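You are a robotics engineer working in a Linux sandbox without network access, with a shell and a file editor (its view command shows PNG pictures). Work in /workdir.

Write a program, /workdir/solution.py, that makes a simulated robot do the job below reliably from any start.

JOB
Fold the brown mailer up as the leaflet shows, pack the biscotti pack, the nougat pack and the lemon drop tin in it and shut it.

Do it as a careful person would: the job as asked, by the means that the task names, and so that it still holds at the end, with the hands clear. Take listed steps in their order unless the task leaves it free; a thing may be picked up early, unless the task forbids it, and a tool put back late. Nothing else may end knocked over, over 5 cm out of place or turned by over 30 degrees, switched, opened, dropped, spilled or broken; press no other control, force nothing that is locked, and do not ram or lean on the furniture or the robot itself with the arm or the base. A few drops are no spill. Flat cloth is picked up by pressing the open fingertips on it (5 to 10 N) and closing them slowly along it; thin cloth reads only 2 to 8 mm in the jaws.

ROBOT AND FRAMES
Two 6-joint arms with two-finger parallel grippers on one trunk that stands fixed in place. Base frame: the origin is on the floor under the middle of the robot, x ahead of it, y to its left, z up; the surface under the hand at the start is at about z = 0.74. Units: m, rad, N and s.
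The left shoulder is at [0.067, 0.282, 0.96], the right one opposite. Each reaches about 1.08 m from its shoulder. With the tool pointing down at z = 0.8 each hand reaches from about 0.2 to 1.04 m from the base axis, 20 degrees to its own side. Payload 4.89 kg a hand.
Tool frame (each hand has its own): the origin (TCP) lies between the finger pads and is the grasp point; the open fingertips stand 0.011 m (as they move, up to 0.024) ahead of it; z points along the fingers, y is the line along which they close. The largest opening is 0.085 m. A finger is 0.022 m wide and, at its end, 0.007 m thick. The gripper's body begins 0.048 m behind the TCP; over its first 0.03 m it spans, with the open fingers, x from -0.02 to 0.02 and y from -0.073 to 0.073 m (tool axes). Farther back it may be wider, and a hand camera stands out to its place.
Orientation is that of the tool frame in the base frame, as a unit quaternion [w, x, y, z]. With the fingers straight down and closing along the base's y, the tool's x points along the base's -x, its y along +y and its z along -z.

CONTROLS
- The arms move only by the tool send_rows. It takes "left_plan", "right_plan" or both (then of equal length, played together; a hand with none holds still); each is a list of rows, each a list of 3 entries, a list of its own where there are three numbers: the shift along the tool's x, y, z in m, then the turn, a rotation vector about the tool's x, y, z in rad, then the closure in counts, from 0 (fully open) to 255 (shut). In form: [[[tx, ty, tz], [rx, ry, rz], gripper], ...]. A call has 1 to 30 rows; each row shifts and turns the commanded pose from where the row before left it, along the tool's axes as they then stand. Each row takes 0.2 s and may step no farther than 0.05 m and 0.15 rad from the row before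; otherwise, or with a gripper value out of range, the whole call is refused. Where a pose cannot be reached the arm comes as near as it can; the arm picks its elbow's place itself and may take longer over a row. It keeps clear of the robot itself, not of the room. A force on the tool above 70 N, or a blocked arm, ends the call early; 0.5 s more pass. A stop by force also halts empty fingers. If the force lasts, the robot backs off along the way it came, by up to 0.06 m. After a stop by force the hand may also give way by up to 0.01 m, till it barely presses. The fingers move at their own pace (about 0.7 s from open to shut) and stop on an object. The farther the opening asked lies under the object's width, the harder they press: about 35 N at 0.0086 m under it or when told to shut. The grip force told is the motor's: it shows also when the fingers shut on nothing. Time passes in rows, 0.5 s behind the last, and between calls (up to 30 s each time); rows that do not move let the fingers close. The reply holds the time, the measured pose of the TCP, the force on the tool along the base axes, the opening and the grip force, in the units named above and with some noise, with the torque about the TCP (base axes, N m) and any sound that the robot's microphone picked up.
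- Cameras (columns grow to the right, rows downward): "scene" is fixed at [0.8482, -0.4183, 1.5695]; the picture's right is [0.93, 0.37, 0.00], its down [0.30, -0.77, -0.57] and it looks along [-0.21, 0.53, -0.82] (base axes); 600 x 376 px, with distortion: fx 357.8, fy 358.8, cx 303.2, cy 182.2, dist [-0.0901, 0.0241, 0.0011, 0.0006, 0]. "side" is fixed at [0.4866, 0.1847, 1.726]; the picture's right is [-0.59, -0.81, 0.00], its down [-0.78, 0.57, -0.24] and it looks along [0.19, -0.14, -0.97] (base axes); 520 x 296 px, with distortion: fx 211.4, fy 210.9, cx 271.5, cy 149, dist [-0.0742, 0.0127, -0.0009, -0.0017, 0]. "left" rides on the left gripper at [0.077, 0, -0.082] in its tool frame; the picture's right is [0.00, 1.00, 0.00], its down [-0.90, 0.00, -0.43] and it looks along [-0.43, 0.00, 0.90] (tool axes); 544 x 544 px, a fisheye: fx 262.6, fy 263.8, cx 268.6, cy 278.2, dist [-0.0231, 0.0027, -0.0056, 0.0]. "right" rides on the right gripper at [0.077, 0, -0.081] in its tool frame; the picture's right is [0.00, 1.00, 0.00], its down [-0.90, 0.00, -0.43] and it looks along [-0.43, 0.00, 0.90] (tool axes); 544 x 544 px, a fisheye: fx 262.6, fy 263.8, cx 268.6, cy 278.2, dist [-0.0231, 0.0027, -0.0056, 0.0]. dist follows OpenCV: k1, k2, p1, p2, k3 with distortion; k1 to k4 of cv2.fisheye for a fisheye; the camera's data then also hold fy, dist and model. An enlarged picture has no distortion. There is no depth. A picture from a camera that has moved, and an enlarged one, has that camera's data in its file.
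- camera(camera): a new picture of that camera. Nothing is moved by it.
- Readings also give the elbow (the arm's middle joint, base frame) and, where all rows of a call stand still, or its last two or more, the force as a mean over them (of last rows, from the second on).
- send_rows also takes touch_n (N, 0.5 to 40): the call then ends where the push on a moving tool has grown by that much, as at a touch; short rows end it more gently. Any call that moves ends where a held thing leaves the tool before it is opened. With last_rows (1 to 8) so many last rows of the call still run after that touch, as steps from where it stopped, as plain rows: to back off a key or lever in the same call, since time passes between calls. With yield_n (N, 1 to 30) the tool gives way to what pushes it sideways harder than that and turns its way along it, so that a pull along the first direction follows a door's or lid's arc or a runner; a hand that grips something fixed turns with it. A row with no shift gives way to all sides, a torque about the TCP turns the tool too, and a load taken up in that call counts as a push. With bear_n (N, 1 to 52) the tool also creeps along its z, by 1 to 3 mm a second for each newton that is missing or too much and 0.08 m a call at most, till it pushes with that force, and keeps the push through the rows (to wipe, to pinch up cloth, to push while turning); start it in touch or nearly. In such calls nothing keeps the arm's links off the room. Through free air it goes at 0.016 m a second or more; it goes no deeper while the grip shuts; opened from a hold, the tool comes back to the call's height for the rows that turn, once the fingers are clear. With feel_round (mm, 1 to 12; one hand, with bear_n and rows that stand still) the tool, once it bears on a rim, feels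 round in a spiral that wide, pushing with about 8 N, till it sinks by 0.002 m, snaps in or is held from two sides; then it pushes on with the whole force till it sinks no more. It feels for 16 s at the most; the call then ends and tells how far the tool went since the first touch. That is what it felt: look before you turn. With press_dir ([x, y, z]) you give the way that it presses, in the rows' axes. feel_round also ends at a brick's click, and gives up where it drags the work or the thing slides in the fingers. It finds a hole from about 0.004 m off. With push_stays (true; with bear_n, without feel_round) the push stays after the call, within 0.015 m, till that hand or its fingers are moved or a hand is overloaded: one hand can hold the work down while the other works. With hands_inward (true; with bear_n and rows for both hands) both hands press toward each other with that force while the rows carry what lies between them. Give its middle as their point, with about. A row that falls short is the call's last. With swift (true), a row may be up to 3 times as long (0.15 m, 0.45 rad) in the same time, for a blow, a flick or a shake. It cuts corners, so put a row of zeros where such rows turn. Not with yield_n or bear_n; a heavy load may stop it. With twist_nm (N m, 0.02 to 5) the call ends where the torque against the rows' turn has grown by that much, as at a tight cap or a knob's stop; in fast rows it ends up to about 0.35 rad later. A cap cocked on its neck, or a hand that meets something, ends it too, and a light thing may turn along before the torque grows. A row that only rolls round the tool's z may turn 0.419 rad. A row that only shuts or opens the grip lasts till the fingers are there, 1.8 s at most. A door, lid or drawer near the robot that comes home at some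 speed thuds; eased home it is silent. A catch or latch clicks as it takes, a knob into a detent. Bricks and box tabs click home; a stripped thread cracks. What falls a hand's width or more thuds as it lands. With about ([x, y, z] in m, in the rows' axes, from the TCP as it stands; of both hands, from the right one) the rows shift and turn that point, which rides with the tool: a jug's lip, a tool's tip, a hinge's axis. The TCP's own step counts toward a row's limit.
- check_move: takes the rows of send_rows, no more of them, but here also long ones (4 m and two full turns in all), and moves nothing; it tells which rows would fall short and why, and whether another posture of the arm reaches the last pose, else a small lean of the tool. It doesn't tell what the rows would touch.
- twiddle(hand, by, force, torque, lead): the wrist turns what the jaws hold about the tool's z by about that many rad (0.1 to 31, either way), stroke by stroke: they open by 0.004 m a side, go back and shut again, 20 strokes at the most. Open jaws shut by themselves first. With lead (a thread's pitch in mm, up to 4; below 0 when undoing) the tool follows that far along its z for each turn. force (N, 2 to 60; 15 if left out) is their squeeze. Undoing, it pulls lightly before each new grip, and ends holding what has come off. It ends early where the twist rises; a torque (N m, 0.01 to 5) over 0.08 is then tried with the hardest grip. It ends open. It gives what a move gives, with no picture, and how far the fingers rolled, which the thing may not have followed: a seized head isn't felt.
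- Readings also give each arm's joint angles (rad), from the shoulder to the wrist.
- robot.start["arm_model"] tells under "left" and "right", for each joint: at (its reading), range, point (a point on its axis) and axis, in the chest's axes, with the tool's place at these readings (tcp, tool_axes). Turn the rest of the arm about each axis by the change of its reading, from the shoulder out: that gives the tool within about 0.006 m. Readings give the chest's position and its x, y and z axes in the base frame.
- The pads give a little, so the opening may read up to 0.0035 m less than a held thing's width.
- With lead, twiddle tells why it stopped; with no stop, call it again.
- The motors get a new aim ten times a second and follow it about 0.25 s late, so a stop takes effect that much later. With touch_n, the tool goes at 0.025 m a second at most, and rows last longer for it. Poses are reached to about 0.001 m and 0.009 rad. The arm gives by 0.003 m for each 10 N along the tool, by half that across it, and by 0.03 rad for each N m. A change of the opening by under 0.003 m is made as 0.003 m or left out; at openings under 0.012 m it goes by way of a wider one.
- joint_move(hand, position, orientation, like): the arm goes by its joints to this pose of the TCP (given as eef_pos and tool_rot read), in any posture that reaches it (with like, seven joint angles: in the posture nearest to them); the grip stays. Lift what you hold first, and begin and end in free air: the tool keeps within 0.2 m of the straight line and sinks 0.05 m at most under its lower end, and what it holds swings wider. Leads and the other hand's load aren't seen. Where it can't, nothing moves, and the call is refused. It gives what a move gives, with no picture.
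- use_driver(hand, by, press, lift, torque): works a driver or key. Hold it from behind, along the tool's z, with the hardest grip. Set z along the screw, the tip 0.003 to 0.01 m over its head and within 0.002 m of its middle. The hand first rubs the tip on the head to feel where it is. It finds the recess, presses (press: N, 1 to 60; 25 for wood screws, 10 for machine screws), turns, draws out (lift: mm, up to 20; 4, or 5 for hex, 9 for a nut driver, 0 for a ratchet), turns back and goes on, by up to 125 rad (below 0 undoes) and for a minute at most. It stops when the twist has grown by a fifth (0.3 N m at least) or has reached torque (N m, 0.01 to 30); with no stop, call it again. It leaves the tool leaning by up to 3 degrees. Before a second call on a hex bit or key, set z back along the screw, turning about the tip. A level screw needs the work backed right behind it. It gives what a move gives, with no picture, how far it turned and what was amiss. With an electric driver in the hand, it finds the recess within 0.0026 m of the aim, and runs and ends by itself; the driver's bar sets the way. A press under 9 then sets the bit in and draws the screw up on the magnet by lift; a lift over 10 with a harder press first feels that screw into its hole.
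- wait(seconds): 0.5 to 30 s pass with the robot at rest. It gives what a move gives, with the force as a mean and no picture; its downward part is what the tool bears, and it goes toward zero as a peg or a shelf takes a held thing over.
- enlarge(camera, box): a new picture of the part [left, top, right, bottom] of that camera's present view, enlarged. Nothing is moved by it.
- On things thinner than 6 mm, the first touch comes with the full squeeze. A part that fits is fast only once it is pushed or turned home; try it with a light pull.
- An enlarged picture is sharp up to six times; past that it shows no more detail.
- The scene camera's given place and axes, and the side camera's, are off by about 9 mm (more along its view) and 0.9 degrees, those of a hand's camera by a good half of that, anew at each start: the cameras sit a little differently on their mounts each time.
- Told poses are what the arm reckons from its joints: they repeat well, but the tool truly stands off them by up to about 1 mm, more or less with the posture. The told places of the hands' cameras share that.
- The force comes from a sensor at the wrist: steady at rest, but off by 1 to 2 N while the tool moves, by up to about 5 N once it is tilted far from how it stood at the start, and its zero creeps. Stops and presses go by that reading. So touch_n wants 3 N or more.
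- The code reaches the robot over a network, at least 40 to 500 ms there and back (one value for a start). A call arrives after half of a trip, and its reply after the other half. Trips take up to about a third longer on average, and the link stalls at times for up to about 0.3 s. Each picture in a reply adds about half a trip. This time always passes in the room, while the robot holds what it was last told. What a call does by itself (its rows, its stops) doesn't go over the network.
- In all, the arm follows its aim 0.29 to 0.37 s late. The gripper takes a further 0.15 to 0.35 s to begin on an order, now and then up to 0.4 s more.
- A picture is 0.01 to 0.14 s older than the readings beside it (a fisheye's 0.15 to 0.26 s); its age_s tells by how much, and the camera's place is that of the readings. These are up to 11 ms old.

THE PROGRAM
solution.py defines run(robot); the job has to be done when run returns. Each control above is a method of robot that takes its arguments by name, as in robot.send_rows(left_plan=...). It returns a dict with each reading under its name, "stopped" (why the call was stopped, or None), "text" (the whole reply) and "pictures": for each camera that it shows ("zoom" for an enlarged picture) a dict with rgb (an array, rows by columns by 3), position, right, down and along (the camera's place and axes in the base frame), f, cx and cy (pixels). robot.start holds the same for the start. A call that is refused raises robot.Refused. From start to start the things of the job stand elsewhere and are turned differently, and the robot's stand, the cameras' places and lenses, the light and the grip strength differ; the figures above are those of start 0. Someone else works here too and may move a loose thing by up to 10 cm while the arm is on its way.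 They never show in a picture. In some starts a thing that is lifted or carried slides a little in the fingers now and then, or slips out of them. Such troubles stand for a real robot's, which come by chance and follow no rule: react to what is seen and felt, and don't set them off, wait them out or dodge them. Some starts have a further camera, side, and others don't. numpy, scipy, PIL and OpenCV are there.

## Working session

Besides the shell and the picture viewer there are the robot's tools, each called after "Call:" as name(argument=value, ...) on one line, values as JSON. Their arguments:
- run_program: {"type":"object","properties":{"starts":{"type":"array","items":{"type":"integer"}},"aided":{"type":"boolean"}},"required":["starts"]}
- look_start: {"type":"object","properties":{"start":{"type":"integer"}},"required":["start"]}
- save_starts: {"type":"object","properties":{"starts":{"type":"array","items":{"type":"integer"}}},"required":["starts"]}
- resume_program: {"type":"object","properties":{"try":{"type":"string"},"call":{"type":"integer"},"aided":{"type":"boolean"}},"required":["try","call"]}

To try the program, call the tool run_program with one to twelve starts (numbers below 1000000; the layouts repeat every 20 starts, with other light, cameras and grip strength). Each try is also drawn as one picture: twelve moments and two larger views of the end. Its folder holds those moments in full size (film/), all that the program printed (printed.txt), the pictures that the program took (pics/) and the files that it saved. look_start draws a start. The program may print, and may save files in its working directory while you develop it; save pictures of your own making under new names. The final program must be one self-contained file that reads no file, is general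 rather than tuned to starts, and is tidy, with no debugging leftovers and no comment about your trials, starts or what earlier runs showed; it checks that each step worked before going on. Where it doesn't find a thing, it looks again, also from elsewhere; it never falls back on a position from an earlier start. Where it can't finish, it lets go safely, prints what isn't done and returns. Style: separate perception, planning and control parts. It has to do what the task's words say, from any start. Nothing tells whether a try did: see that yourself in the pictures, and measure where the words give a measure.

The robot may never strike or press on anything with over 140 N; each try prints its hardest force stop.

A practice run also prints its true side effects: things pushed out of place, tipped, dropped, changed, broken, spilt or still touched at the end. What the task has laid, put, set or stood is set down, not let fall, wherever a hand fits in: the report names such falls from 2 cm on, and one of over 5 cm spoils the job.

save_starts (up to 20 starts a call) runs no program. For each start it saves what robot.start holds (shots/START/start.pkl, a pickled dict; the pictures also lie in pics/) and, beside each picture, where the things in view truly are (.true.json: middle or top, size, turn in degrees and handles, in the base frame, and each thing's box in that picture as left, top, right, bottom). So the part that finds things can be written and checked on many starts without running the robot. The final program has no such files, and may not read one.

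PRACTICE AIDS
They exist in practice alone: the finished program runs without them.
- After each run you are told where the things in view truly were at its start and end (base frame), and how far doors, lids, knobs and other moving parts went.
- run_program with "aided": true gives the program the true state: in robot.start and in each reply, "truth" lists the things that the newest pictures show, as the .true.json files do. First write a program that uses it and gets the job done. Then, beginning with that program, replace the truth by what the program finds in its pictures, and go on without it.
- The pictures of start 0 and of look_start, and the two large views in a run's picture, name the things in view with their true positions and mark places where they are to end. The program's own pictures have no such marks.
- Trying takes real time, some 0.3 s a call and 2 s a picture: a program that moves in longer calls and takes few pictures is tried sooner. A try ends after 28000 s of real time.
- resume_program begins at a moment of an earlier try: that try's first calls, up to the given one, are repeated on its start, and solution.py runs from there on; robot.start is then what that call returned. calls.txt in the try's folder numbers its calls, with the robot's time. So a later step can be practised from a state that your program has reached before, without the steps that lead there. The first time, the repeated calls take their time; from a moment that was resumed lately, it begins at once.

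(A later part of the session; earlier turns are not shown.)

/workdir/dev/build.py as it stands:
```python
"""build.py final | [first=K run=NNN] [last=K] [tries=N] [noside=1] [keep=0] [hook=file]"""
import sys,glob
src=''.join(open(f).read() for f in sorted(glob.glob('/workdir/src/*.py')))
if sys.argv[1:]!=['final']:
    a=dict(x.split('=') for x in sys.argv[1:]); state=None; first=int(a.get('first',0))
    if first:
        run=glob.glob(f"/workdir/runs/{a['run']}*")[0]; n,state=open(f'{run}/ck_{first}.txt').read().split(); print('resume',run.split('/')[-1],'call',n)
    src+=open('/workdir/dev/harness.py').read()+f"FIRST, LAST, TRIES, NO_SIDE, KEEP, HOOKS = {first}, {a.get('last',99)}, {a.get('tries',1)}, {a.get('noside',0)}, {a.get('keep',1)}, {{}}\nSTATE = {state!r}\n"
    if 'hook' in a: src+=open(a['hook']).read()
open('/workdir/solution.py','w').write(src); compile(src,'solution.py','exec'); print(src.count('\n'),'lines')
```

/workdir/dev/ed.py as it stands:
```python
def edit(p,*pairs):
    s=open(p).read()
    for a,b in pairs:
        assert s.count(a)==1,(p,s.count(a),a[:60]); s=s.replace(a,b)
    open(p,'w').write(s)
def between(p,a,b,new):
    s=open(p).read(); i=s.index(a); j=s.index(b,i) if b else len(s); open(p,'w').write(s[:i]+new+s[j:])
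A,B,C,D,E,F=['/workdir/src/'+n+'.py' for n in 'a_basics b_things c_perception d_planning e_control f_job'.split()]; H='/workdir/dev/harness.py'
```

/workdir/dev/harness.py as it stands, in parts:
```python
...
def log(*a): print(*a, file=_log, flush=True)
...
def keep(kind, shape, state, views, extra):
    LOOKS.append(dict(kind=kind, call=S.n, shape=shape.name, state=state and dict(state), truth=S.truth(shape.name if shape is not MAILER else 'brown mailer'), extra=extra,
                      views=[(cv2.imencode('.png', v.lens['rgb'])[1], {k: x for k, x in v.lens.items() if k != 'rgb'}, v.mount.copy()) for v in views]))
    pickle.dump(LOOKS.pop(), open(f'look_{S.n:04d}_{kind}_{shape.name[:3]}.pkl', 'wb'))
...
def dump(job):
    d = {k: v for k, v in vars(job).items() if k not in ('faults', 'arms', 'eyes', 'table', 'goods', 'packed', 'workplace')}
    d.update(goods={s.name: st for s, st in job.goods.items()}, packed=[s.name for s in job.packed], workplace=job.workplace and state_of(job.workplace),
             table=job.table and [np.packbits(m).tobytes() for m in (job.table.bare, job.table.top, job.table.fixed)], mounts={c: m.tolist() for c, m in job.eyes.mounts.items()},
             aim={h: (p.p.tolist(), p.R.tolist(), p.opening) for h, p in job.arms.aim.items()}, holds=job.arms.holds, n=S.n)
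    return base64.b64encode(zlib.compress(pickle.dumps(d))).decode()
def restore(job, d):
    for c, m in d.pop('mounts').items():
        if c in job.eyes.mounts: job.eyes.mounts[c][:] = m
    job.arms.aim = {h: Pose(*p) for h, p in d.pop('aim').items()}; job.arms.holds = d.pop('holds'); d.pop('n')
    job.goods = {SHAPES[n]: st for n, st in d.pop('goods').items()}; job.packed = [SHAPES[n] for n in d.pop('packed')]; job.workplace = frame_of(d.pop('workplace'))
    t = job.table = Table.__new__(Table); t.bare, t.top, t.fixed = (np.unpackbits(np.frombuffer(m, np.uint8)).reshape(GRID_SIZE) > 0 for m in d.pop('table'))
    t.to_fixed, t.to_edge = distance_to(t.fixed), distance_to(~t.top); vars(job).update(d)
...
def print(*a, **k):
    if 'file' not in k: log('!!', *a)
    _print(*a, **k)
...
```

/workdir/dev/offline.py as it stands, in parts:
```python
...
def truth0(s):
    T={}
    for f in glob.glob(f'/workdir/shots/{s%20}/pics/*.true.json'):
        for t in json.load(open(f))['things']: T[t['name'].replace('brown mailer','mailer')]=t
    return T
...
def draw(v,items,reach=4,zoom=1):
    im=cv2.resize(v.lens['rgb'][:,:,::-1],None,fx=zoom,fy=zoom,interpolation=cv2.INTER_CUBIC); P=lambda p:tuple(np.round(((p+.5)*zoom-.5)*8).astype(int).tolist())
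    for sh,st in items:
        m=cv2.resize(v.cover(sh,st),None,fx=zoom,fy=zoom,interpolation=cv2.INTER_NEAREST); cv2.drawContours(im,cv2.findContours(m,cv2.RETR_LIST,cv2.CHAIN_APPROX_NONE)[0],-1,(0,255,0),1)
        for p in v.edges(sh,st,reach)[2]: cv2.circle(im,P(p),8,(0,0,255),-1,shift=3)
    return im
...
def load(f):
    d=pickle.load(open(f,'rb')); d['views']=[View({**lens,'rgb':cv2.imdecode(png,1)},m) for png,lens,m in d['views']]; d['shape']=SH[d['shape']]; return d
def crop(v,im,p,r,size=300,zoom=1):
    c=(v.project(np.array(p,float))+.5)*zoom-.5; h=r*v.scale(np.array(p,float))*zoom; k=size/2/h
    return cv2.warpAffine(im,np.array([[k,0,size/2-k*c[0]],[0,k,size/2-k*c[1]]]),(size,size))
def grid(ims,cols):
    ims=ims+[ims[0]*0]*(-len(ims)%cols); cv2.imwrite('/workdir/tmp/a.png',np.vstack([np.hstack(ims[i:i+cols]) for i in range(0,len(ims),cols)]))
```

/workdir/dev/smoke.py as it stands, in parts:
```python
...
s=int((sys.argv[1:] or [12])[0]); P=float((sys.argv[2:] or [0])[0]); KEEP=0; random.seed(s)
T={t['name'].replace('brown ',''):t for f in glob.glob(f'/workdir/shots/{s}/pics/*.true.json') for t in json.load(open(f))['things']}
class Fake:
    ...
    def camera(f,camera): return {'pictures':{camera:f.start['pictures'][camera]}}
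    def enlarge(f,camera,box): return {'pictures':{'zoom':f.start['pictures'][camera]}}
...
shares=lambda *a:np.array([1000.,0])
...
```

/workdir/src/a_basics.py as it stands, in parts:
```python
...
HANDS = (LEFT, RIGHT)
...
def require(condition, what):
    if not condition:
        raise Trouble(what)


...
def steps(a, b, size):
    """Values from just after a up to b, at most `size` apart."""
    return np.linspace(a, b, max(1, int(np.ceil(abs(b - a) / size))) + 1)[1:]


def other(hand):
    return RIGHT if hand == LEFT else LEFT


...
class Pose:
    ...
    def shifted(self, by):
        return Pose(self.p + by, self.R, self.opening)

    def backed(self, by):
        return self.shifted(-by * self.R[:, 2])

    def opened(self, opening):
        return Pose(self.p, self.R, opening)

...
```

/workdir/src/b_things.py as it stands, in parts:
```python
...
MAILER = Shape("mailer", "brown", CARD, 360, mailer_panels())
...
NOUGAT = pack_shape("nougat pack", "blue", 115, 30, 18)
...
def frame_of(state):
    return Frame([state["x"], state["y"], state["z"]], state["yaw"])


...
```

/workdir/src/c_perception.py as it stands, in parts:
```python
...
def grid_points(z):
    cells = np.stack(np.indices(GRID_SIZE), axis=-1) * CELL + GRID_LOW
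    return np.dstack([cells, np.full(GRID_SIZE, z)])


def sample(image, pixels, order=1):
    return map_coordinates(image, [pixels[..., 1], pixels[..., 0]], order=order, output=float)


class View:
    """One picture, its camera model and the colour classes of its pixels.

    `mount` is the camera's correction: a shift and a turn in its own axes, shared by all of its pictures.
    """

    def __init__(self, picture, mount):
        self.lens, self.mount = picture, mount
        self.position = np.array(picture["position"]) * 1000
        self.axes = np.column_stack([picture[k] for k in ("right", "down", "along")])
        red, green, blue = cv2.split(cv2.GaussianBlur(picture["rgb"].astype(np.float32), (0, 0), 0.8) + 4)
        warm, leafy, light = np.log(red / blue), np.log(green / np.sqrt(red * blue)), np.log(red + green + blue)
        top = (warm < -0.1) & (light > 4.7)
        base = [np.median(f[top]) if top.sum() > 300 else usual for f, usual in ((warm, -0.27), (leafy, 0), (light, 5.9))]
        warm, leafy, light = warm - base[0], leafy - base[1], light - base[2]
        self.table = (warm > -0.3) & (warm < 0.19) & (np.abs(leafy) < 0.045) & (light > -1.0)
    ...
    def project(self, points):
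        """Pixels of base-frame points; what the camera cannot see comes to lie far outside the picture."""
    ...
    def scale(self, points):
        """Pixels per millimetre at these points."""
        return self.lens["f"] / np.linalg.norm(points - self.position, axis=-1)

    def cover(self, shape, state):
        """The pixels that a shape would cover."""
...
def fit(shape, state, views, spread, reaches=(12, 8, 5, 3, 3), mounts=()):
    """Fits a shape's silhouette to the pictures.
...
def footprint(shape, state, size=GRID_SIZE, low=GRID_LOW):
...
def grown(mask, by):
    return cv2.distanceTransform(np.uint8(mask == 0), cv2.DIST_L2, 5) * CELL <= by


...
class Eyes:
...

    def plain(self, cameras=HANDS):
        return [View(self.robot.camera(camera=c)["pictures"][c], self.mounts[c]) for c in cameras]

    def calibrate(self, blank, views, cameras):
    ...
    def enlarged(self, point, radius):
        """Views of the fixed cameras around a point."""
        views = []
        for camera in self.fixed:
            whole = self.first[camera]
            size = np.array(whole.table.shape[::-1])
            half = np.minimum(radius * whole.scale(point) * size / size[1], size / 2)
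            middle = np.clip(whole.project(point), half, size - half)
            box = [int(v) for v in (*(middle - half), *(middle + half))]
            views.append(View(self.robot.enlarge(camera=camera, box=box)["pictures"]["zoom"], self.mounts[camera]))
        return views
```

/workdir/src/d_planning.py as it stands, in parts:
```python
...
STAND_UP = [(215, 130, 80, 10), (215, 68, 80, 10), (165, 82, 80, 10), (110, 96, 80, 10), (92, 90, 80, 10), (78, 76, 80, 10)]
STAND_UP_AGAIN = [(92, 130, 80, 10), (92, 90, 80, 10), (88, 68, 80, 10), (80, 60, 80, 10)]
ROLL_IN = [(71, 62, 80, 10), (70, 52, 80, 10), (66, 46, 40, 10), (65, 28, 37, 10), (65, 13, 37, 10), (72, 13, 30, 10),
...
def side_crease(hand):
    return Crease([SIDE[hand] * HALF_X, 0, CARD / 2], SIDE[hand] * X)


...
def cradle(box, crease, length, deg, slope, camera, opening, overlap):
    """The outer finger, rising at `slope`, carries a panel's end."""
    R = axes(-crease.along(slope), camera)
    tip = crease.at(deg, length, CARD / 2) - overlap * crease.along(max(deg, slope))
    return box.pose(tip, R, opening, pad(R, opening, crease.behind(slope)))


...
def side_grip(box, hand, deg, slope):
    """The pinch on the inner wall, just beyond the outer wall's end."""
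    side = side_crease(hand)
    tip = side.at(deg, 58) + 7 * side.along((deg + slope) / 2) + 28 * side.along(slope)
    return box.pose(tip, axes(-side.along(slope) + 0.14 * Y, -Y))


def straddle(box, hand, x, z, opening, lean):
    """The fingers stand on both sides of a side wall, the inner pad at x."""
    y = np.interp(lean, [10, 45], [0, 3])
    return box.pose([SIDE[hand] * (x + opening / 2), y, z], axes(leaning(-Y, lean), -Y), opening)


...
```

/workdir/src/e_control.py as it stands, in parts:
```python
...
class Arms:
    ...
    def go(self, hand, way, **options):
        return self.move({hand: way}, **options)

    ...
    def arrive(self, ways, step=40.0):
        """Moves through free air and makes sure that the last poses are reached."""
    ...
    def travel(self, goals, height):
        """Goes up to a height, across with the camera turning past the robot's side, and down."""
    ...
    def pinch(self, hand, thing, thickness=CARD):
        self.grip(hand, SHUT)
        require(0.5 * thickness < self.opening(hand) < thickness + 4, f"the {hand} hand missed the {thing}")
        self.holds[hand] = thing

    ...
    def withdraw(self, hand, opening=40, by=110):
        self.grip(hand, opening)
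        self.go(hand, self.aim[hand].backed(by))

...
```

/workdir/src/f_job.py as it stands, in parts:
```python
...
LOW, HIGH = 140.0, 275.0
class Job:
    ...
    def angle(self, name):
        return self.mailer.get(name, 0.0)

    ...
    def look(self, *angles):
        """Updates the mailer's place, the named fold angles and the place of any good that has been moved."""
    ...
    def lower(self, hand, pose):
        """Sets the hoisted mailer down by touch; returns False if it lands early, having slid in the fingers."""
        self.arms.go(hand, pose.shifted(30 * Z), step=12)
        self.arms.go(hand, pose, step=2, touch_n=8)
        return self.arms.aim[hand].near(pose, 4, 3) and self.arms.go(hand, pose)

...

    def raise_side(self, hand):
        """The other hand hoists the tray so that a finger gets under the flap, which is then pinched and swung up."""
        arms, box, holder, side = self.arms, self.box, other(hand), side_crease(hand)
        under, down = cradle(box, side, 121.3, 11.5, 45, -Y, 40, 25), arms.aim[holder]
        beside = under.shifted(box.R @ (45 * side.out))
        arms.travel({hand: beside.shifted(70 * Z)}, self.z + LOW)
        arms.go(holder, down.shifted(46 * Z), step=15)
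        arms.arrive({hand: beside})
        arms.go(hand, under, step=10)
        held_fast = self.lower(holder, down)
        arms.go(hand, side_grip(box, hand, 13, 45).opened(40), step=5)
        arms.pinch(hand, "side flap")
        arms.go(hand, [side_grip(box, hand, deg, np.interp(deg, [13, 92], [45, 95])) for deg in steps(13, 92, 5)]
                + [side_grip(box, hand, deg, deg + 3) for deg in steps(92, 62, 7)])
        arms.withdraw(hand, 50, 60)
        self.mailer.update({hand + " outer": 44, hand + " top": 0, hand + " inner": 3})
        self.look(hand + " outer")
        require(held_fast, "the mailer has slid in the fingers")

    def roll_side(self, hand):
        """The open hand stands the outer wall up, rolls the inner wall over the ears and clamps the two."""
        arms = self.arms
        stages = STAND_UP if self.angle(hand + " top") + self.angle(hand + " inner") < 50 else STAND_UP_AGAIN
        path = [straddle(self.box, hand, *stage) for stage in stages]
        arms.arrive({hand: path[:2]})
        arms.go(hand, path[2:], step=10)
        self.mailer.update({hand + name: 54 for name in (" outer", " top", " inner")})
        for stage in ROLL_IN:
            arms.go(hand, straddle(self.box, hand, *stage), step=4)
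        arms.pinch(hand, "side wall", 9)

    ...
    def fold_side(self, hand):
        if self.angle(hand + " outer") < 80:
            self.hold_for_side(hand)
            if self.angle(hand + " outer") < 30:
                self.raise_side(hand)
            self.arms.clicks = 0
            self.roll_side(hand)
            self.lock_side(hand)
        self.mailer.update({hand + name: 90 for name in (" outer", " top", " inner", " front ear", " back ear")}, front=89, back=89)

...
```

```bash
cd /workdir && L=runs/060_start15/log.txt; grep -E "^(23[0-6]|24[5-9]|2[5-7][0-9]) " $L | cut -c1-140 | head -36; echo; grep -E "^(31[2-9]|32[0-9]|33[0-9]|34[0-9]) " $L | cut -c1-130; tail -4 $L
```

```text
230 arrive<travel LF[-1 -1 5] R[231 -0 91]w40 box[-2 0]0
231 raise_side<fold_side L[-58 56 188]w3 box[-7 0]0 tilt16 b=72
232 arrive<raise_side R[230 -0 20]w40 box[-7 1]0 tilt16
233 raise_side<fold_side R[186 0 21]w40 box[-8 1]0 tilt15 Rout=3
234 lower<raise_side L[-57 57 172]w3 box[-7 0]0 tilt7 b=81 Rtop=2
235 lower<raise_side L[-57 57 159]w3 box[-6 -1]0 b=86 Rout=6 Rin=2
236 raise_side<fold_side R[182 0 39]w40 box[-7 -3]0 Rout=12 Rtop=6 Rin=5
245 let_go R[203 -12 204]w51 box[-1 0]0
246 grip<let_go L[-55 60 161]w50 box[-1 -4]1 b=78
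247 let_go L[-104 60 211]w50 box[-6 -9]6 b=63
248 arrive<travel L[-250 -36 200]w85 R[250 -44 200]w85
252   LOOK mai err[-0.2 -0.8 0.3] lid=2/1 f=84/83 b=62/63 Rout=36/36 Rtop=7/3 Rin=0/6 bare0.00 8.7s
253 arrive<travel R[25 -64 98]w40 box[0 1]0
257   LOOK mai err[0.0 -0.7 0.4] f=84/83 b=62/63 bare0.01 2.9s
258 take_front<hold_for_side R[25 -58 39]w40
259 grip<pinch R[25 -58 37]w3
260 take_front<hold_for_side R[25 -54 37]w3 box[0 0]0 f=90
261 arrive<travel L[-114 144 181]w85 box[0 1]0 b=60
265   LOOK mai err[0.6 -0.1 0.3] b=59/60 bare0.01 1.6s
266 take_lid<hold_for_side L[-65 127 133]w85
267 grip<pinch L[-56 123 125]w3
268 take_lid<hold_for_side L[-56 53 143]w3 box[-1 0]1 b=90 Rout=34
269 grip<withdraw R[24 -53 39]w40 box[-1 -3]0 f=83
270 withdraw<hold_for_side R[25 -54 150]w40
274   LOOK mai err[1.4 0.0 0.8] f=83/83 Rout=33/34 bare0.01 3.1s
275 arrive<roll_side R[255 0 68]w80 box[-2 -1]0 b=87
276 roll_side<fold_side R[117 0 77]w82 box[-2 -2]-1 Rout=57 Rtop=69 Rin=26
277 roll_side<fold_side R[110 0 64]w80 RF[-1 1 4] Rout=69 Rtop=83 RfE=92 RbE=87
278 roll_side<fold_side R[107 1 58]w82 RF[-5 -2 12] Rout=74 Rtop=62 Rin=51 RfE=99
279 roll_side<fold_side LF[5 -0 -1] R[85 2 50]w43 RF[-2 0 9] box[0 -1]0 f=88 Rout=85 Rtop=29 Rin=90 RfE=112

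312 lower<raise_side R[95 2 62]w10 box[-1 -1]0 Lout=-0
313 lower<raise_side R[95 2 34]w10 Lout=8 Ltop=4 Lin=3
314 lower<raise_side R[95 2 34]w10
315 raise_side<fold_side L[-182 0 39]w40 Lout=13 Ltop=7 Lin=6
316 grip<pinch L[-180 0 38]w3 RF[-4 0 1] Ltop=14 Lin=16
317 raise_side<fold_side L[-141 1 84]w3 box[-1 -1]0 tilt1 Lout=62 Ltop=0 Lin=2
318 grip<withdraw L[-142 1 87]w50 RF[-3 1 3] box[-1 -1]0 Lout=51
319 withdraw<raise_side L[-167 -9 141]w50
323   LOOK mai err[1.5 1.0 0.4] Lout=40/51 bare0.00 1.7s
324 arrive<roll_side L[-255 1 68]w81
325 roll_side<fold_side L[-117 0 78]w81 LF[-1 2 3] RF[-2 3 4] Lout=90 Ltop=44 Lin=15 LfE=90 LbE=90
326 roll_side<fold_side L[-111 -0 64]w82 RF[-2 -1 3] Ltop=75
327 roll_side<fold_side L[-111 0 54]w82 Ltop=96 Lin=12
328 roll_side<fold_side L[-87 0 47]w41 box[-1 0]0 Lout=87 Ltop=92 Lin=28
329 roll_side<fold_side L[-84 0 29]w37 box[-1 -1]0 Ltop=98 Lin=42
330 roll_side<fold_side L[-84 0 14]w37 RF[-3 0 3] Lin=52
331 roll_side<fold_side L[-87 1 14]w30 RF[-4 1 2] box[-1 0]0 Lin=58
332 roll_side<fold_side L[-89 -0 14]w26 RF[-4 0 1] box[-1 -1]0 Lin=64
333 roll_side<fold_side L[-92 -0 14]w20 LF[2 1 4] RF[-5 2 1] Ltop=80 Lin=88
334 roll_side<fold_side L[-94 1 14]w15 LF[2 0 3] RF[-6 2 -1] Lout=89 Ltop=73 Lin=100
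335 roll_side<fold_side L[-95 -0 13]w19
336 roll_side<fold_side L[-94 3 34]w19
337 roll_side<fold_side L[-96 4 33]w10 box[0 0]0 Lin=108
338 grip<pinch L[-95 4 33]w10
339 grip<withdraw R[95 1 34]w40
340 withdraw<lock_side R[94 -63 97]w40
341 lock_side<fold_side R[94 -132 107]w0 box[0 1]0
342 arrive<lock_side R[-95 22 78]w0 Rtop=93
343 lock_side<fold_side R[-95 23 69]w0 RF[-3 1 2]
344 bear<lock_side R[-95 23 67]w0 RF[-3 1 16]
345 bear<lock_side R[-95 23 66]w0 RF[-1 3 24] Ltop=77 Lin=104
346 bear<lock_side R[-95 23 66]w0 RF[-1 3 35] Ltop=80 Lin=100 NOTE heard: click, click
347 grip<lock_side L[-95 3 33]w13 RF[-0 3 33] Ltop=95 Lin=85
348 grip<pinch L[-95 3 33]w10 RF[1 1 33]
349 ease<lock_side R[-96 23 86]w0 box[1 1]1
569 arrive<travel L[-170 131 109]w0 R[171 129 110]w0
573   LOOK mai err[0.0 -1.2 0.2] lid=89/91 tuck=87/88 bare0.01 2.9s
574 arrive<travel L[-250 -40 199]w85 R[249 -41 201]w85 box[0 1]0
== END (call 574, 928 s)
```

```bash
cd /workdir && L=runs/060_start15/log.txt; grep -E "^(27[9]|28[0-9]|29[0-9]|30[0-3]) " $L | cut -c1-140; awk '/^== 8/,0' $L | grep -E "CONF|set_down|LOOK" | cut -c1-120 | head -48; nproc; uptime
```

```text
279 roll_side<fold_side LF[5 -0 -1] R[85 2 50]w43 RF[-2 0 9] box[0 -1]0 f=88 Rout=85 Rtop=29 Rin=90 RfE=112
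280 roll_side<fold_side LF[5 1 -3] R[80 2 43]w40 RF[-2 -4 35] f=92 Rout=91 Rtop=25 Rin=98 RfE=120 RbE=113
281 roll_side<fold_side R[84 1 17]w36 box[-2 -2]0 f=86 Rout=87 Rtop=63 Rin=89 RfE=89 RbE=89 STOP  the held thing left the tool; the commande
282 roll_side<fold_side R[83 -1 13]w36 box[-1 -2]0
283 roll_side<fold_side R[87 -0 13]w30 Rin=95
284 roll_side<fold_side R[90 0 12]w23 box[-1 -1]0 Rtop=67 Rin=98
285 roll_side<fold_side R[93 -1 13]w15 box[-1 -2]0 Rtop=70 Rin=103
286 roll_side<fold_side R[94 -0 13]w13 box[0 -2]0 Rout=90 Rin=106
287 roll_side<fold_side R[94 -0 13]w19 box[-1 -2]0 Rin=103
288 roll_side<fold_side R[94 2 33]w19 RF[-4 0 -1] box[0 -1]0 Rtop=67
289 roll_side<fold_side R[95 3 32]w9 box[-2 -1]0 Rtop=70 Rin=110
290 grip<pinch R[95 3 32]w9
291 grip<withdraw L[-57 57 144]w40
292 withdraw<lock_side L[-121 56 207]w40
293 lock_side<fold_side L[-120 -13 216]w0
294 arrive<lock_side L[96 21 80]w0
295 lock_side<fold_side L[95 22 70]w0
296 bear<lock_side L[95 22 67]w0 LF[-0 -3 14]
297 bear<lock_side L[95 22 67]w0 LF[-2 -4 26] b=85
298 bear<lock_side L[94 22 66]w0 LF[-2 -3 34] RF[-1 2 -3] Rtop=75 Rin=105
299 bear<lock_side L[94 22 66]w0 LF[-3 -1 44] Rtop=82 Rin=99 NOTE heard: click, click
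300 grip<lock_side LF[-2 -3 44] R[94 2 33]w13 b=87 Rtop=95 Rin=85
301 grip<pinch LF[-3 -1 44] R[95 3 34]w10
302 ease<lock_side L[96 23 81]w0
303 lock_side<fold_side L[-34 2 139]w0 f=88
359   LOOK mai err[0.7 -0.6 -0.6] f=89/89 b=90/89 bare0.01 3.1s
370   LOOK mai err[0.2 -0.3 0.0] f=90/90 bare0.00 1.4s
375   LOOK mai err[0.5 0.1 0.2] lid=0/1 bare0.00 1.8s
383   LOOK mai err[1.0 0.1 0.2] lid=1/1 bare0.00 1.8s
397   LOOK mai err[0.7 -0.8 0.2] lid=-19/-19 bare0.00 1.6s
399   CONF bis err[0.1 -0.3 0.5]
406   CONF bis err[-0.7 -0.6 0.5]
412   LOOK mai err[0.9 -0.9 0.2] bare0.00 0.2s
413   CONF bis err[-0.3 -1.0 0.0]
418   LOOK mai err[0.6 -0.9 0.2] bare0.01 0.2s
419   CONF bis err[-0.2 -0.3 0.2]
420 arrive<set_down L[-24 -1 22]w38 bis[-23 -1 16]-0
421 set_down<lay_in L[-24 -1 9]w38 box[-1 0]0 bis[-23 -1 3]-0
422 set_down<lay_in L[-24 -1 9]w38 box[-1 1]0
423 set_down<lay_in L[-24 -1 8]w38
424 grip<set_down L[-24 -1 9]w44 box[-2 -1]0
425 set_down<lay_in L[-24 -1 84]w44
430   LOOK mai err[1.2 -0.5 0.4] bare0.01 0.2s
431   CONF bis err[-0.3 -0.2 0.2]
433   CONF nou err[0.2 0.3 -0.1]
440   CONF nou err[0.8 0.4 -0.1]
446   LOOK mai err[1.2 -0.4 0.3] bare0.00 0.2s
447   CONF nou err[0.5 0.8 -0.2]
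452   LOOK mai err[0.9 -0.4 0.3] bare0.01 0.2s
453   CONF nou err[0.7 1.0 0.4]
454 arrive<set_down L[-23 -1 44]w29 nou[-23 -1 38]-0
455 set_down<lay_in L[-24 -0 30]w29 nou[-24 -0 25]-0
456 set_down<lay_in L[-24 -0 30]w29
457 set_down<lay_in L[-24 -1 30]w29
458 grip<set_down L[-24 -1 29]w36
459 set_down<lay_in L[-24 -1 105]w36
464   LOOK mai err[1.7 -0.7 0.5] bare0.03 0.2s
465   CONF nou None
467   CONF lem err[-0.1 1.4 -1.3]
474   CONF lem None
480   LOOK mai err[1.1 -0.6 0.2] bare0.00 0.2s
481   CONF lem err[-0.3 -2.2 -0.2]
486   LOOK mai err[0.8 -0.5 0.2] bare0.01 0.2s
487   CONF lem err[-0.4 -2.5 -0.1]
488 arrive<set_down R[59 -1 21]w45 box[-1 0]0 lem[60 -1 16]-56
489 set_down<lay_in R[59 -0 13]w45 box[0 -1]0 lem[59 -1 8]-56
490 set_down<lay_in R[59 -1 10]w45 nou[-22 -2 25]-0 lem[59 -1 4]-56
491 set_down<lay_in R[59 -1 9]w45
492 grip<set_down R[59 -1 10]w51 box[1 -1]0 f=86 b=86
493 set_down<lay_in R[59 -0 86]w52 f=89 b=89 bis[-21 -1 3]-0 lem[61 -1 3]-56
498   LOOK mai err[1.0 -0.6 0.4] bare0.02 0.2s
499   CONF lem err[0.3 0.1 0.4]
505   LOOK mai err[1.3 -0.6 0.3] lid=-19/-18 bare0.00 1.7s
2
 10:04:01 up  2:39,  0 users,  load average: 0.01, 0.02, 0.00
```

```bash
cd /workdir && grep -A1 "^465" runs/060_start15/log.txt | head -5
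python3 - <<'EOF'
exec(open('dev/ed.py').read())
between(F,"    def raise_side(self, hand):","    def roll_side",'''    def reach_under_side(self, hand):
        """The other hand hoists the tray so that a finger gets under the flap; returns whether its hold is still good."""
        arms, box, holder, side = self.arms, self.box, other(hand), side_crease(hand)
        under, down = cradle(box, side, 121.3, 11.5, 45, -Y, 40, 25), arms.aim[holder]
        beside = under.shifted(box.R @ (45 * side.out))
        arms.travel({hand: beside.shifted(70 * Z)}, self.z + LOW)
        arms.go(holder, down.shifted(46 * Z), step=15)
        arms.arrive({hand: beside})
        arms.go(hand, under, step=10)
        held_fast = self.lower(holder, down)
        arms.go(hand, side_grip(box, hand, 13, 45).opened(40), step=5)
        return held_fast

    def raise_side(self, hand):
        """Pinches the side flap and swings it up."""
        def slope(deg):
            return np.interp(deg, [13, 92], [45, 95])

        arms, box, start, held_fast = self.arms, self.box, self.angle(hand + " outer"), True
        if start < 20:
            start, held_fast = 13, self.reach_under_side(hand)
        else:
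            grip = side_grip(box, hand, start, max(45, start)).opened(70)
            arms.travel({hand: grip.backed(65)}, self.z + LOW)
            arms.go(hand, grip, step=15)
        arms.pinch(hand, "side flap")
        arms.go(hand, [side_grip(box, hand, deg, slope(deg)) for deg in steps(start, 92, 5)]
                + [side_grip(box, hand, deg, deg + 3) for deg in steps(92, 62, 7)])
        arms.withdraw(hand, 50, 60)
        self.mailer.update({hand + " outer": 44, hand + " top": 0, hand + " inner": 3})
        self.look(hand + " outer")
        require(held_fast, "the mailer has slid in the fingers")

    def curled(self, hand):
        return self.angle(hand + " top") + self.angle(hand + " inner") > 50

''')
edit(F,("""        stages = STAND_UP if self.angle(hand + " top") + self.angle(hand + " inner") < 50 else STAND_UP_AGAIN
        path = [straddle(self.box, hand, *stage) for stage in stages]
""","""        path = [straddle(self.box, hand, *stage) for stage in (STAND_UP_AGAIN if self.curled(hand) else STAND_UP)]
"""),("""            if self.angle(hand + " outer") < 30:
                self.raise_side(hand)""","""            if not self.curled(hand):
                self.raise_side(hand)"""))
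EOF
awk '/^!!/{n++} n==3' runs/059_start15/log.txt | grep roll_side | cut -c1-140 | head -12
```

```text
465   CONF nou None
465   FIND nou None 0.3s
== 11 pack the lemon drop tin (call 465, 735 s)
384 arrive<roll_side R[132 0 90]w80 box[0 0]0 tilt1
385 roll_side<fold_side R[121 -0 60]w80
386 roll_side<fold_side R[111 0 62]w80
387 roll_side<fold_side R[110 -0 52]w80
388 roll_side<fold_side R[88 1 53]w45 RF[4 1 16] box[-2 0]0 tilt1 Rout=80 Rtop=10 Rin=44
389 roll_side<fold_side R[85 1 39]w57 RF[4 1 19] box[-3 0]0 tilt1 Rin=61
390 roll_side<fold_side R[85 1 23]w67 RF[3 4 11] Rout=75 Rin=85
391 roll_side<fold_side R[89 1 22]w66 RF[3 3 7] Rout=71 Rin=89
392 roll_side<fold_side R[91 0 22]w65 RF[1 3 6] box[-3 -1]0 tilt1
393 roll_side<fold_side R[94 0 21]w64 RF[1 1 4] Rout=67
394 roll_side<fold_side R[95 -0 21]w64 RF[1 -0 4] Rtop=13
395 roll_side<fold_side R[96 -0 21]w64 RF[1 1 5] Rtop=16 Rin=85
```

```bash
cd /workdir && python3 - <<'EOF'
exec(open('dev/ed.py').read())
edit(D,("STAND_UP_AGAIN = [(92, 130, 80, 10), (92, 90, 80, 10), (88, 68, 80, 10), (80, 60, 80, 10)]","STAND_UP_AGAIN = [(215, 130, 80, 10), (215, 72, 80, 10), (100, 72, 80, 10), (78, 68, 80, 10)]"))
EOF
cat > tmp/ev2.py <<'EOF'
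exec(open('/workdir/dev/offline.py').read())
ims=[]
for f in ['060_start15/look_0465_confirm_nou','060_start15/look_0474_confirm_lem']:
    d=load(f'/workdir/runs/{f}.pkl'); sh=d['shape']; v=d['views'][0]
    found,doubt,q=fit(sh,d['state'],d['views'],dict(x=10,y=10,yaw=8),(12,8,5,3))
    print(doubt,q,shares(sh,found,d['views']),[round(found[k]-d['truth'][k],1) for k in ('x','y')])
    ims+=[crop(v,cv2.resize(v.lens['rgb'][:,:,::-1],None,fx=3,fy=3),frame_of(found).origin,90,450,3),crop(v,draw(v,[(sh,found)],4,3),frame_of(found).origin,90,450,3)]
grid(ims,2)
EOF
python3 tmp/ev2.py;  python3 dev/build.py tries=4 && python3 dev/smoke.py 12 0 2>&1 | tail -2
```

```text
{'x': np.float64(0.3223279894269593), 'y': np.float64(0.8331765689463811), 'yaw': np.float64(0.5922865914567181)} 0.5652173913043478 [ 419.6 1406.2] [np.float64(1.1), np.float64(1.6)]
{'x': np.float64(0.5526166747463477), 'y': np.float64(0.5762677597476926), 'yaw': np.float64(7.9500385251453745)} 0.6 [1708.1    0. ] [np.float64(-1.3), np.float64(-0.5)]
1824 lines
301 calls 
== END (call 512, 0 s)
```

View /workdir/tmp/a.png

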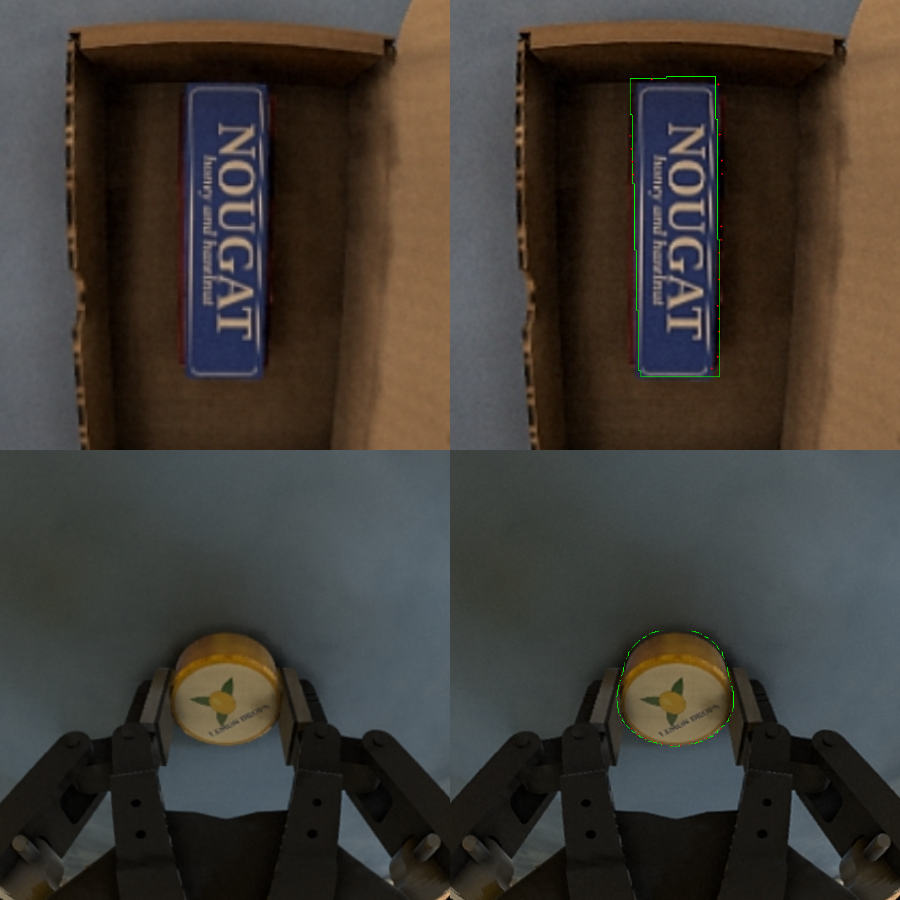

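```bash
cd /workdir && cat > tmp/ev3.py <<'EOF'
exec(open('/workdir/dev/offline.py').read())
def feats(v):
    red, green, blue = cv2.split(cv2.GaussianBlur(v.lens["rgb"].astype(np.float32), (0, 0), 0.8) + 4)
    warm, leafy, light = np.log(red / blue), np.log(green / np.sqrt(red * blue)), np.log(red + green + blue)
    top = (warm < -0.1) & (light > 4.7)
    base = [np.median(f[top]) for f in (warm,leafy,light)]
    return [f-b for f,b in zip((warm,leafy,light),base)],base
np.set_printoptions(precision=3)
for f in sorted(glob.glob('/workdir/runs/05[59]_start[71][2]*/look_*confirm_nou.pkl')+glob.glob('/workdir/runs/055_start7/look_*confirm_nou.pkl')+glob.glob('/workdir/runs/060*/look_*confirm_nou.pkl')):
    d=load(f); v=d['views'][0]; F,base=feats(v)
    m=cv2.erode(v.cover(NOUGAT,d['truth']),np.ones((5,5)))>0; m&=F[0]<0.1
    ring=(cv2.dilate(v.cover(NOUGAT,d['truth']),np.ones((121,121)))>0)&~(cv2.dilate(v.cover(NOUGAT,d['truth']),np.ones((15,15)))>0)&v.table
    print(f[14:26],f[-20:-16],'warm',np.percentile(F[0][m],[10,50,80]),'leafy',np.percentile(F[1][m],[10,50,90]),'| table',np.percentile(F[0][ring],[1,50]),np.percentile(F[1][ring],[1,50]),np.percentile((F[1]+.5*F[0])[ring],[0.1,1]))
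EOF
python3 tmp/ev3.py
```

```text
055_start7/l 0018 warm [-0.634 -0.402 -0.095] leafy [-0.173 -0.145 -0.078] | table [-0.03   0.014] [-0.014 -0.001] [-0.021 -0.015]
055_start7/l 0024 warm [-0.591 -0.357 -0.106] leafy [-0.175 -0.145 -0.074] | table [-0.026  0.017] [-0.015 -0.001] [-0.014 -0.01 ]
055_start7/l 0026 warm [-0.626 -0.397 -0.089] leafy [-0.176 -0.146 -0.075] | table [-0.033  0.009] [-0.015 -0.001] [-0.021 -0.017]
055_start7/l 0034 warm [-0.675 -0.558 -0.128] leafy [-0.181 -0.164 -0.074] | table [-0.032  0.007] [-0.015 -0.001] [-0.023 -0.018]
055_start7/l 0039 warm [-0.625 -0.397 -0.099] leafy [-0.175 -0.144 -0.076] | table [-0.033  0.012] [-0.02  -0.002] [-0.022 -0.017]
055_start7/l 0393 warm [-0.614 -0.39  -0.095] leafy [-0.176 -0.147 -0.076] | table [-0.03   0.014] [-0.015 -0.001] [-0.02  -0.016]
055_start7/l 0405 warm [-0.678 -0.535 -0.14 ] leafy [-0.175 -0.156 -0.084] | table [-0.034  0.009] [-0.014  0.   ] [-0.028 -0.023]
055_start7/l 0411 warm [-0.642 -0.511 -0.14 ] leafy [-0.178 -0.159 -0.095] | table [-0.023  0.029] [-0.014 -0.   ] [-0.021 -0.013]
055_start7/l 0421 warm [-0.585 -0.307 -0.048] leafy [-0.169 -0.143 -0.081] | table [-0.025  0.001] [-0.013 -0.001] [-0.018 -0.014]
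059_start12/ 0414 warm [-0.729 -0.403 -0.115] leafy [-0.182 -0.138 -0.072] | table [-0.055  0.002] [-0.028  0.001] [-0.043 -0.03 ]
059_start12/ 0421 warm [-0.783 -0.609 -0.163] leafy [-0.199 -0.156 -0.08 ] | table [-0.061  0.009] [-0.037  0.   ] [-0.056 -0.038]
059_start12/ 0428 warm [-0.722 -0.542 -0.144] leafy [-0.202 -0.164 -0.091] | table [-0.039  0.019] [-0.028 -0.   ] [-0.036 -0.026]
059_start12/ 0437 warm [-0.695 -0.405 -0.087] leafy [-0.194 -0.147 -0.081] | table [-0.051  0.019] [-0.037 -0.004] [-0.057 -0.043]
059_start12/ 0444 warm [-0.758 -0.562 -0.167] leafy [-0.209 -0.163 -0.092] | table [-0.102  0.007] [-0.039 -0.002] [-0.095 -0.063]
059_start12/ 0451 warm [-0.726 -0.544 -0.153] leafy [-0.203 -0.163 -0.093] | table [-0.039  0.02 ] [-0.029 -0.001] [-0.038 -0.029]
059_start12/ 0457 warm [-0.73  -0.544 -0.155] leafy [-0.21  -0.163 -0.098] | table [-0.036  0.044] [-0.034 -0.001] [-0.04  -0.021]
059_start12/ 0467 warm [-0.604 -0.291 -0.048] leafy [-0.189 -0.142 -0.074] | table [-0.051  0.006] [-0.022  0.001] [-0.034 -0.025]
060_start15/ 0433 warm [-0.625 -0.385 -0.102] leafy [-0.178 -0.151 -0.081] | table [-0.015  0.022] [-0.019 -0.002] [-0.022 -0.014]
060_start15/ 0440 warm [-0.649 -0.493 -0.142] leafy [-0.184 -0.163 -0.085] | table [-0.021  0.027] [-0.026 -0.003] [-0.033 -0.025]
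060_start15/ 0447 warm [-0.63  -0.517 -0.115] leafy [-0.19  -0.169 -0.086] | table [-0.022  0.021] [-0.019 -0.002] [-0.027 -0.019]
060_start15/ 0453 warm [-0.682 -0.495 -0.13 ] leafy [-0.187 -0.16  -0.09 ] | table [0.01 0.07] [-0.014  0.006] [-0.004  0.005]Traceback (most recent call last):
  File "/workdir/tmp/ev3.py", line 13, in <module>
    print(f[14:26],f[-20:-16],'warm',np.percentile(F[0][m],[10,50,80]),'leafy',np.percentile(F[1][m],[10,50,90]),'| table',np.percentile(F[0][ring],[1,50]),np.percentile(F[1][ring],[1,50]),np.percentile((F[1]+.5*F[0])[ring],[0.1,1]))
                                                                                                                           ~~~~~~~~~~~~~^^^^^^^^^^^^^^^^^^^
    return _quantile_unchecked(
        a, q, axis, out, overwrite_input, method, keepdims, weights)
    return _ureduce(a,
                    func=_quantile_ureduce_func,
    ...<5 lines>...
                    overwrite_input=overwrite_input,
                    method=method)
    r = func(a, **kwargs)
    result = _quantile(arr,
                       quantiles=q,
    ...<2 lines>...
                       out=out,
                       weights=wgt)
    slices_having_nans = np.isnan(arr[-1, ...])
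                                  ~~~^^^^^^^^^
IndexError: index -1 is out of bounds for axis 0 with size 0
```

```bash
cd /workdir && cat > tmp/ev4.py <<'EOF'
exec(open('/workdir/tmp/ev3.py').read().split("for f in sorted")[0])
d=load('/workdir/runs/060_start15/look_0465_confirm_nou.pkl'); v=d['views'][0]; F,base=feats(v); print(base, ((F[0]+base[0]<-0.1)&(F[2]+base[2]>4.7)).sum(), np.percentile((F[0]+base[0]),[5,25,50]))
import collections
B=collections.defaultdict(list)
for f in sorted(glob.glob('/workdir/runs/0[56]*/look_*follow*.pkl'))[::3]:
    d=load(f)
    for k,v in enumerate(d['views']):
        F,base=feats(v); B[f.split('/')[-2][4:],k].append((base[0],((F[0]+base[0]<-0.1)&(F[2]+base[2]>4.7)).mean(),v.table.mean()))
for k,b in sorted(B.items()): b=np.array(b); print(k,len(b),b.min(0),b.max(0))
cv2.imwrite('/workdir/tmp/a.png',load('/workdir/runs/060_start15/look_0465_confirm_nou.pkl')['views'][0].lens['rgb'][:,:,::-1])
EOF
python3 tmp/ev4.py
```

```text
[np.float32(-0.2318871), np.float32(-0.1295897), np.float32(5.39265)] 6056 [-0.092  0.01   0.326]
('start0', 0) 6 [-0.346  0.025  0.032] [-0.195  0.394  0.338]
('start0', 1) 6 [-0.274  0.178  0.179] [-0.244  0.36   0.361]
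('start0', 2) 6 [-0.327  0.354  0.301] [-0.31   0.5    0.465]
('start0', 3) 6 [-0.273  0.427  0.374] [-0.262  0.508  0.478]
('start12', 0) 24 [-0.307  0.011  0.013] [-0.166  0.363  0.328]
('start12', 1) 24 [-0.22   0.021  0.026] [-0.165  0.307  0.314]
('start12', 2) 24 [-0.199  0.257  0.242] [-0.186  0.416  0.386]
('start12', 3) 24 [-0.283  0.392  0.332] [-0.27   0.569  0.517]
('start15', 0) 23 [-0.116  0.005  0.042] [-0.106  0.166  0.429]
('start15', 1) 23 [-0.238  0.122  0.126] [-0.162  0.436  0.447]
('start15', 2) 23 [-0.202  0.219  0.187] [-0.171  0.374  0.386]
('start15', 3) 23 [-0.236  0.402  0.339] [-0.214  0.66   0.659]
('start18', 0) 5 [-0.163  0.056  0.091] [-0.135  0.212  0.253]
('start18', 1) 5 [-0.139  0.075  0.175] [-0.125  0.193  0.352]
('start18', 2) 5 [-0.147  0.237  0.39 ] [-0.135  0.304  0.47 ]
('start18', 3) 5 [-0.328  0.494  0.418] [-0.314  0.585  0.526]
('start5', 0) 11 [-0.291  0.012  0.02 ] [-0.217  0.39   0.373]
('start5', 1) 11 [-0.258  0.171  0.174] [-0.215  0.372  0.376]
('start5', 2) 11 [-0.292  0.41   0.375] [-0.256  0.56   0.544]
('start5', 3) 11 [-0.259  0.335  0.292] [-0.227  0.546  0.536]
('start7', 0) 14 [-0.228  0.016  0.023] [-0.196  0.39   0.396]
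('start7', 1) 14 [-0.241  0.186  0.191] [-0.183  0.404  0.409]
('start7', 2) 14 [-0.302  0.319  0.283] [-0.269  0.441  0.429]
('start7', 3) 14 [-0.242  0.395  0.303] [-0.225  0.615  0.584]
('start8', 0) 6 [-0.242  0.009  0.018] [-0.18   0.445  0.434]
('start8', 1) 6 [-0.204  0.146  0.176] [-0.154  0.359  0.369]
('start8', 2) 6 [-0.24   0.437  0.414] [-0.22   0.542  0.541]
('start8', 3) 6 [-0.251  0.516  0.459] [-0.226  0.59   0.531]
```

Call:
save_starts(starts=[200,201,202,203,204,205,206,207,208,209,210,211,212,213,214,215,216,217,218,219])

```text
shots/200: start.pkl, pics/000_scene.true.json, pics/000_right.true.json, pics/000_left.true.json, pics/000_side.true.json
shots/201: start.pkl, pics/000_scene.true.json, pics/000_right.true.json, pics/000_left.true.json, pics/000_side.true.json
shots/202: start.pkl, pics/000_scene.true.json, pics/000_right.true.json, pics/000_left.true.json, pics/000_side.true.json
shots/203: start.pkl, pics/000_scene.true.json, pics/000_right.true.json, pics/000_left.true.json, pics/000_side.true.json
shots/204: start.pkl, pics/000_scene.true.json, pics/000_right.true.json, pics/000_left.true.json, pics/000_side.true.json
shots/205: start.pkl, pics/000_scene.true.json, pics/000_right.true.json, pics/000_left.true.json, pics/000_side.true.json
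shots/206: start.pkl, pics/000_scene.true.json, pics/000_right.true.json, pics/000_left.true.json, pics/000_side.true.json
shots/207: start.pkl, pics/000_scene.true.json, pics/000_right.true.json, pics/000_left.true.json, pics/000_side.true.json
shots/208: start.pkl, pics/000_scene.true.json, pics/000_right.true.json, pics/000_left.true.json, pics/000_side.true.json
shots/209: start.pkl, pics/000_scene.true.json, pics/000_right.true.json, pics/000_left.true.json, pics/000_side.true.json
shots/210: start.pkl, pics/000_scene.true.json, pics/000_right.true.json, pics/000_left.true.json, pics/000_side.true.json
shots/211: start.pkl, pics/000_scene.true.json, pics/000_right.true.json, pics/000_left.true.json, pics/000_side.true.json
shots/212: start.pkl, pics/000_scene.true.json, pics/000_right.true.json, pics/000_left.true.json, pics/000_side.true.json
shots/213: start.pkl, pics/000_scene.true.json, pics/000_right.true.json, pics/000_left.true.json, pics/000_side.true.json
shots/214: start.pkl, pics/000_scene.true.json, pics/000_right.true.json, pics/000_left.true.json, pics/000_side.true.json
shots/215: start.pkl, pics/000_scene.true.json, pics/000_right.true.json, pics/000_left.true.json, pics/000_side.true.json
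shots/216: start.pkl, pics/000_scene.true.json, pics/000_right.true.json, pics/000_left.true.json, pics/000_side.true.json
shots/217: start.pkl, pics/000_scene.true.json, pics/000_right.true.json, pics/000_left.true.json, pics/000_side.true.json
shots/218: start.pkl, pics/000_scene.true.json, pics/000_right.true.json, pics/000_left.true.json, pics/000_side.true.json
shots/219: start.pkl, pics/000_scene.true.json, pics/000_right.true.json, pics/000_left.true.json, pics/000_side.true.json
```

```bash
cd /workdir && python3 - <<'EOF'
exec(open('dev/ed.py').read())
edit(C,('''class View:
    """One picture, its camera model and the colour classes of its pixels.

    `mount` is the camera's correction: a shift and a turn in its own axes, shared by all of its pictures.
    """

    def __init__(self, picture, mount):
''','''def table_tone(warm, leafy, light, usual):
    """The table's colour in a picture: near the one usual for that camera, else that of the bluest large area."""
    def tone(pixels):
        return [np.median(feature[pixels]) for feature in (warm, leafy, light)]

    lit = light > 4.7
    usual = usual or tone(lit & (warm < np.percentile(warm[lit], 5) + 0.12))
    top = lit & (np.abs(warm - usual[0]) < 0.13) & (np.abs(leafy - usual[1]) < 0.04)
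    return tone(top) if top.sum() > 3000 else usual


class View:
    """One picture, its camera model and the colour classes of its pixels, judged against the table's tone.

    `mount` is the camera's correction: a shift and a turn in its own axes, shared by all of its pictures.
    """

    def __init__(self, picture, mount, usual_tone=None):
'''),
('''        top = (warm < -0.1) & (light > 4.7)
        base = [np.median(f[top]) if top.sum() > 300 else usual for f, usual in ((warm, -0.27), (leafy, 0), (light, 5.9))]
''','''        self.tone = base = table_tone(warm, leafy, light, usual_tone)
'''),
('''    def plain(self, cameras=HANDS):
        return [View(self.robot.camera(camera=c)["pictures"][c], self.mounts[c]) for c in cameras]
''','''    def view(self, camera, picture):
        return View(picture, self.mounts[camera], self.first[camera].tone)

    def plain(self, cameras=HANDS):
        return [self.view(camera, self.robot.camera(camera=camera)["pictures"][camera]) for camera in cameras]
'''),
('''View(self.robot.enlarge(camera=camera, box=box)["pictures"]["zoom"], self.mounts[camera]))''','''self.view(camera, self.robot.enlarge(camera=camera, box=box)["pictures"]["zoom"]))'''))
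edit(H,("{k: x for k, x in v.lens.items() if k != 'rgb'}, v.mount","{'tone': v.tone, **{k: x for k, x in v.lens.items() if k != 'rgb'}}, v.mount"),
("holds=job.arms.holds, n=S.n)","holds=job.arms.holds, n=S.n, tones={c: v.tone for c, v in job.eyes.first.items()})"),
("def restore(job, d):\n","def restore(job, d):\n    for c, t in d.pop('tones', {}).items():\n        if c in job.eyes.first: job.eyes.first[c].tone = t\n"))
edit('dev/offline.py',("cv2.imdecode(png,1)},m)","cv2.imdecode(png,1)},m,lens.get('tone'))"),("shots/{s%20}/","shots/{s}/"))
EOF
ls shots | tr '\n' ' '
cat > tmp/ev5.py <<'EOF'
exec(open('/workdir/dev/offline.py').read())
import os
np.set_printoptions(precision=2)
R=[]
for s in sorted(int(x) for x in os.listdir('/workdir/shots')):
    st=pickle.load(open(f'/workdir/shots/{s}/start.pkl','rb')); T=truth0(s); t=T['mailer']
    m=dict(x=t['centre'][0]*1000,y=t['centre'][1]*1000,z=740,yaw=t['yaw']); fp=footprint(MAILER,m); ring=grid_points(740)[grown(fp,30)&~grown(fp,20)]
    for c,p in st['pictures'].items():
        v=View(p,np.zeros(6)); px=v.project(ring); h,w=v.table.shape; ok=(px[:,0]>0)&(px[:,0]<w-1)&(px[:,1]>0)&(px[:,1]<h-1)
        o,b=v.shares(MAILER,m); a=v.cover(MAILER,m).sum()*v.scale(frame_of(m).origin)**-2
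        R.append((s,c,np.array(v.tone),v.table.mean(),sample(v.table,px[ok],0).mean(),o/a))
    if 'side' not in st['pictures']: print('no side',s)
t=np.array([r[2] for r in R]); print(len(R),t.min(0),t.max(0),np.percentile([r[3] for r in R],[0,5,50]))
for r in sorted(R,key=lambda r:r[4])[:8]+sorted(R,key=lambda r:r[5])[:6]+sorted(R,key=lambda r:-r[2][0])[:4]: print(r[0],r[1],r[2],*[round(x,2) for x in r[3:]])
EOF
python3 tmp/ev5.py
```

```text
0 1 10 11 12 13 14 15 16 17 18 19 2 200 201 202 203 204 205 206 207 208 209 210 211 212 213 214 215 216 217 218 219 3 4 5 6 7 8 9 160 [-0.46 -0.02  5.49] [-0.04  0.04  6.22] [0.13 0.17 0.28]
203 scene [-0.3   0.03  5.95] 0.19 0.48 0.71
17 scene [-0.18  0.    5.86] 0.27 0.53 0.83
215 scene [-0.21  0.01  5.74] 0.21 0.55 0.86
12 scene [-0.2  -0.02  6.05] 0.28 0.58 0.86
204 scene [-0.3   0.02  6.01] 0.35 0.58 0.87
205 left [-0.3   0.01  6.03] 0.26 0.59 0.92
12 left [-0.29  0.02  5.7 ] 0.23 0.6 0.95
212 left [-0.29  0.04  5.96] 0.18 0.62 0.85
211 side [-0.2   0.01  5.63] 0.24 0.7 0.63
203 scene [-0.3   0.03  5.95] 0.19 0.48 0.71
3 scene [-0.46  0.01  5.93] 0.27 0.74 0.76
16 scene [-0.31  0.03  5.98] 0.32 0.71 0.8
219 scene [-0.19  0.04  5.85] 0.19 0.76 0.82
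203 side [-0.23  0.03  5.81] 0.16 0.78 0.82
214 right [-0.04  0.01  5.86] 0.34 0.92 0.93
15 left [-0.08 -0.    5.73] 0.33 0.69 0.96
1 scene [-0.08  0.02  5.65] 0.27 0.82 0.89
18 scene [-0.09 -0.    6.01] 0.23 0.88 0.92
```

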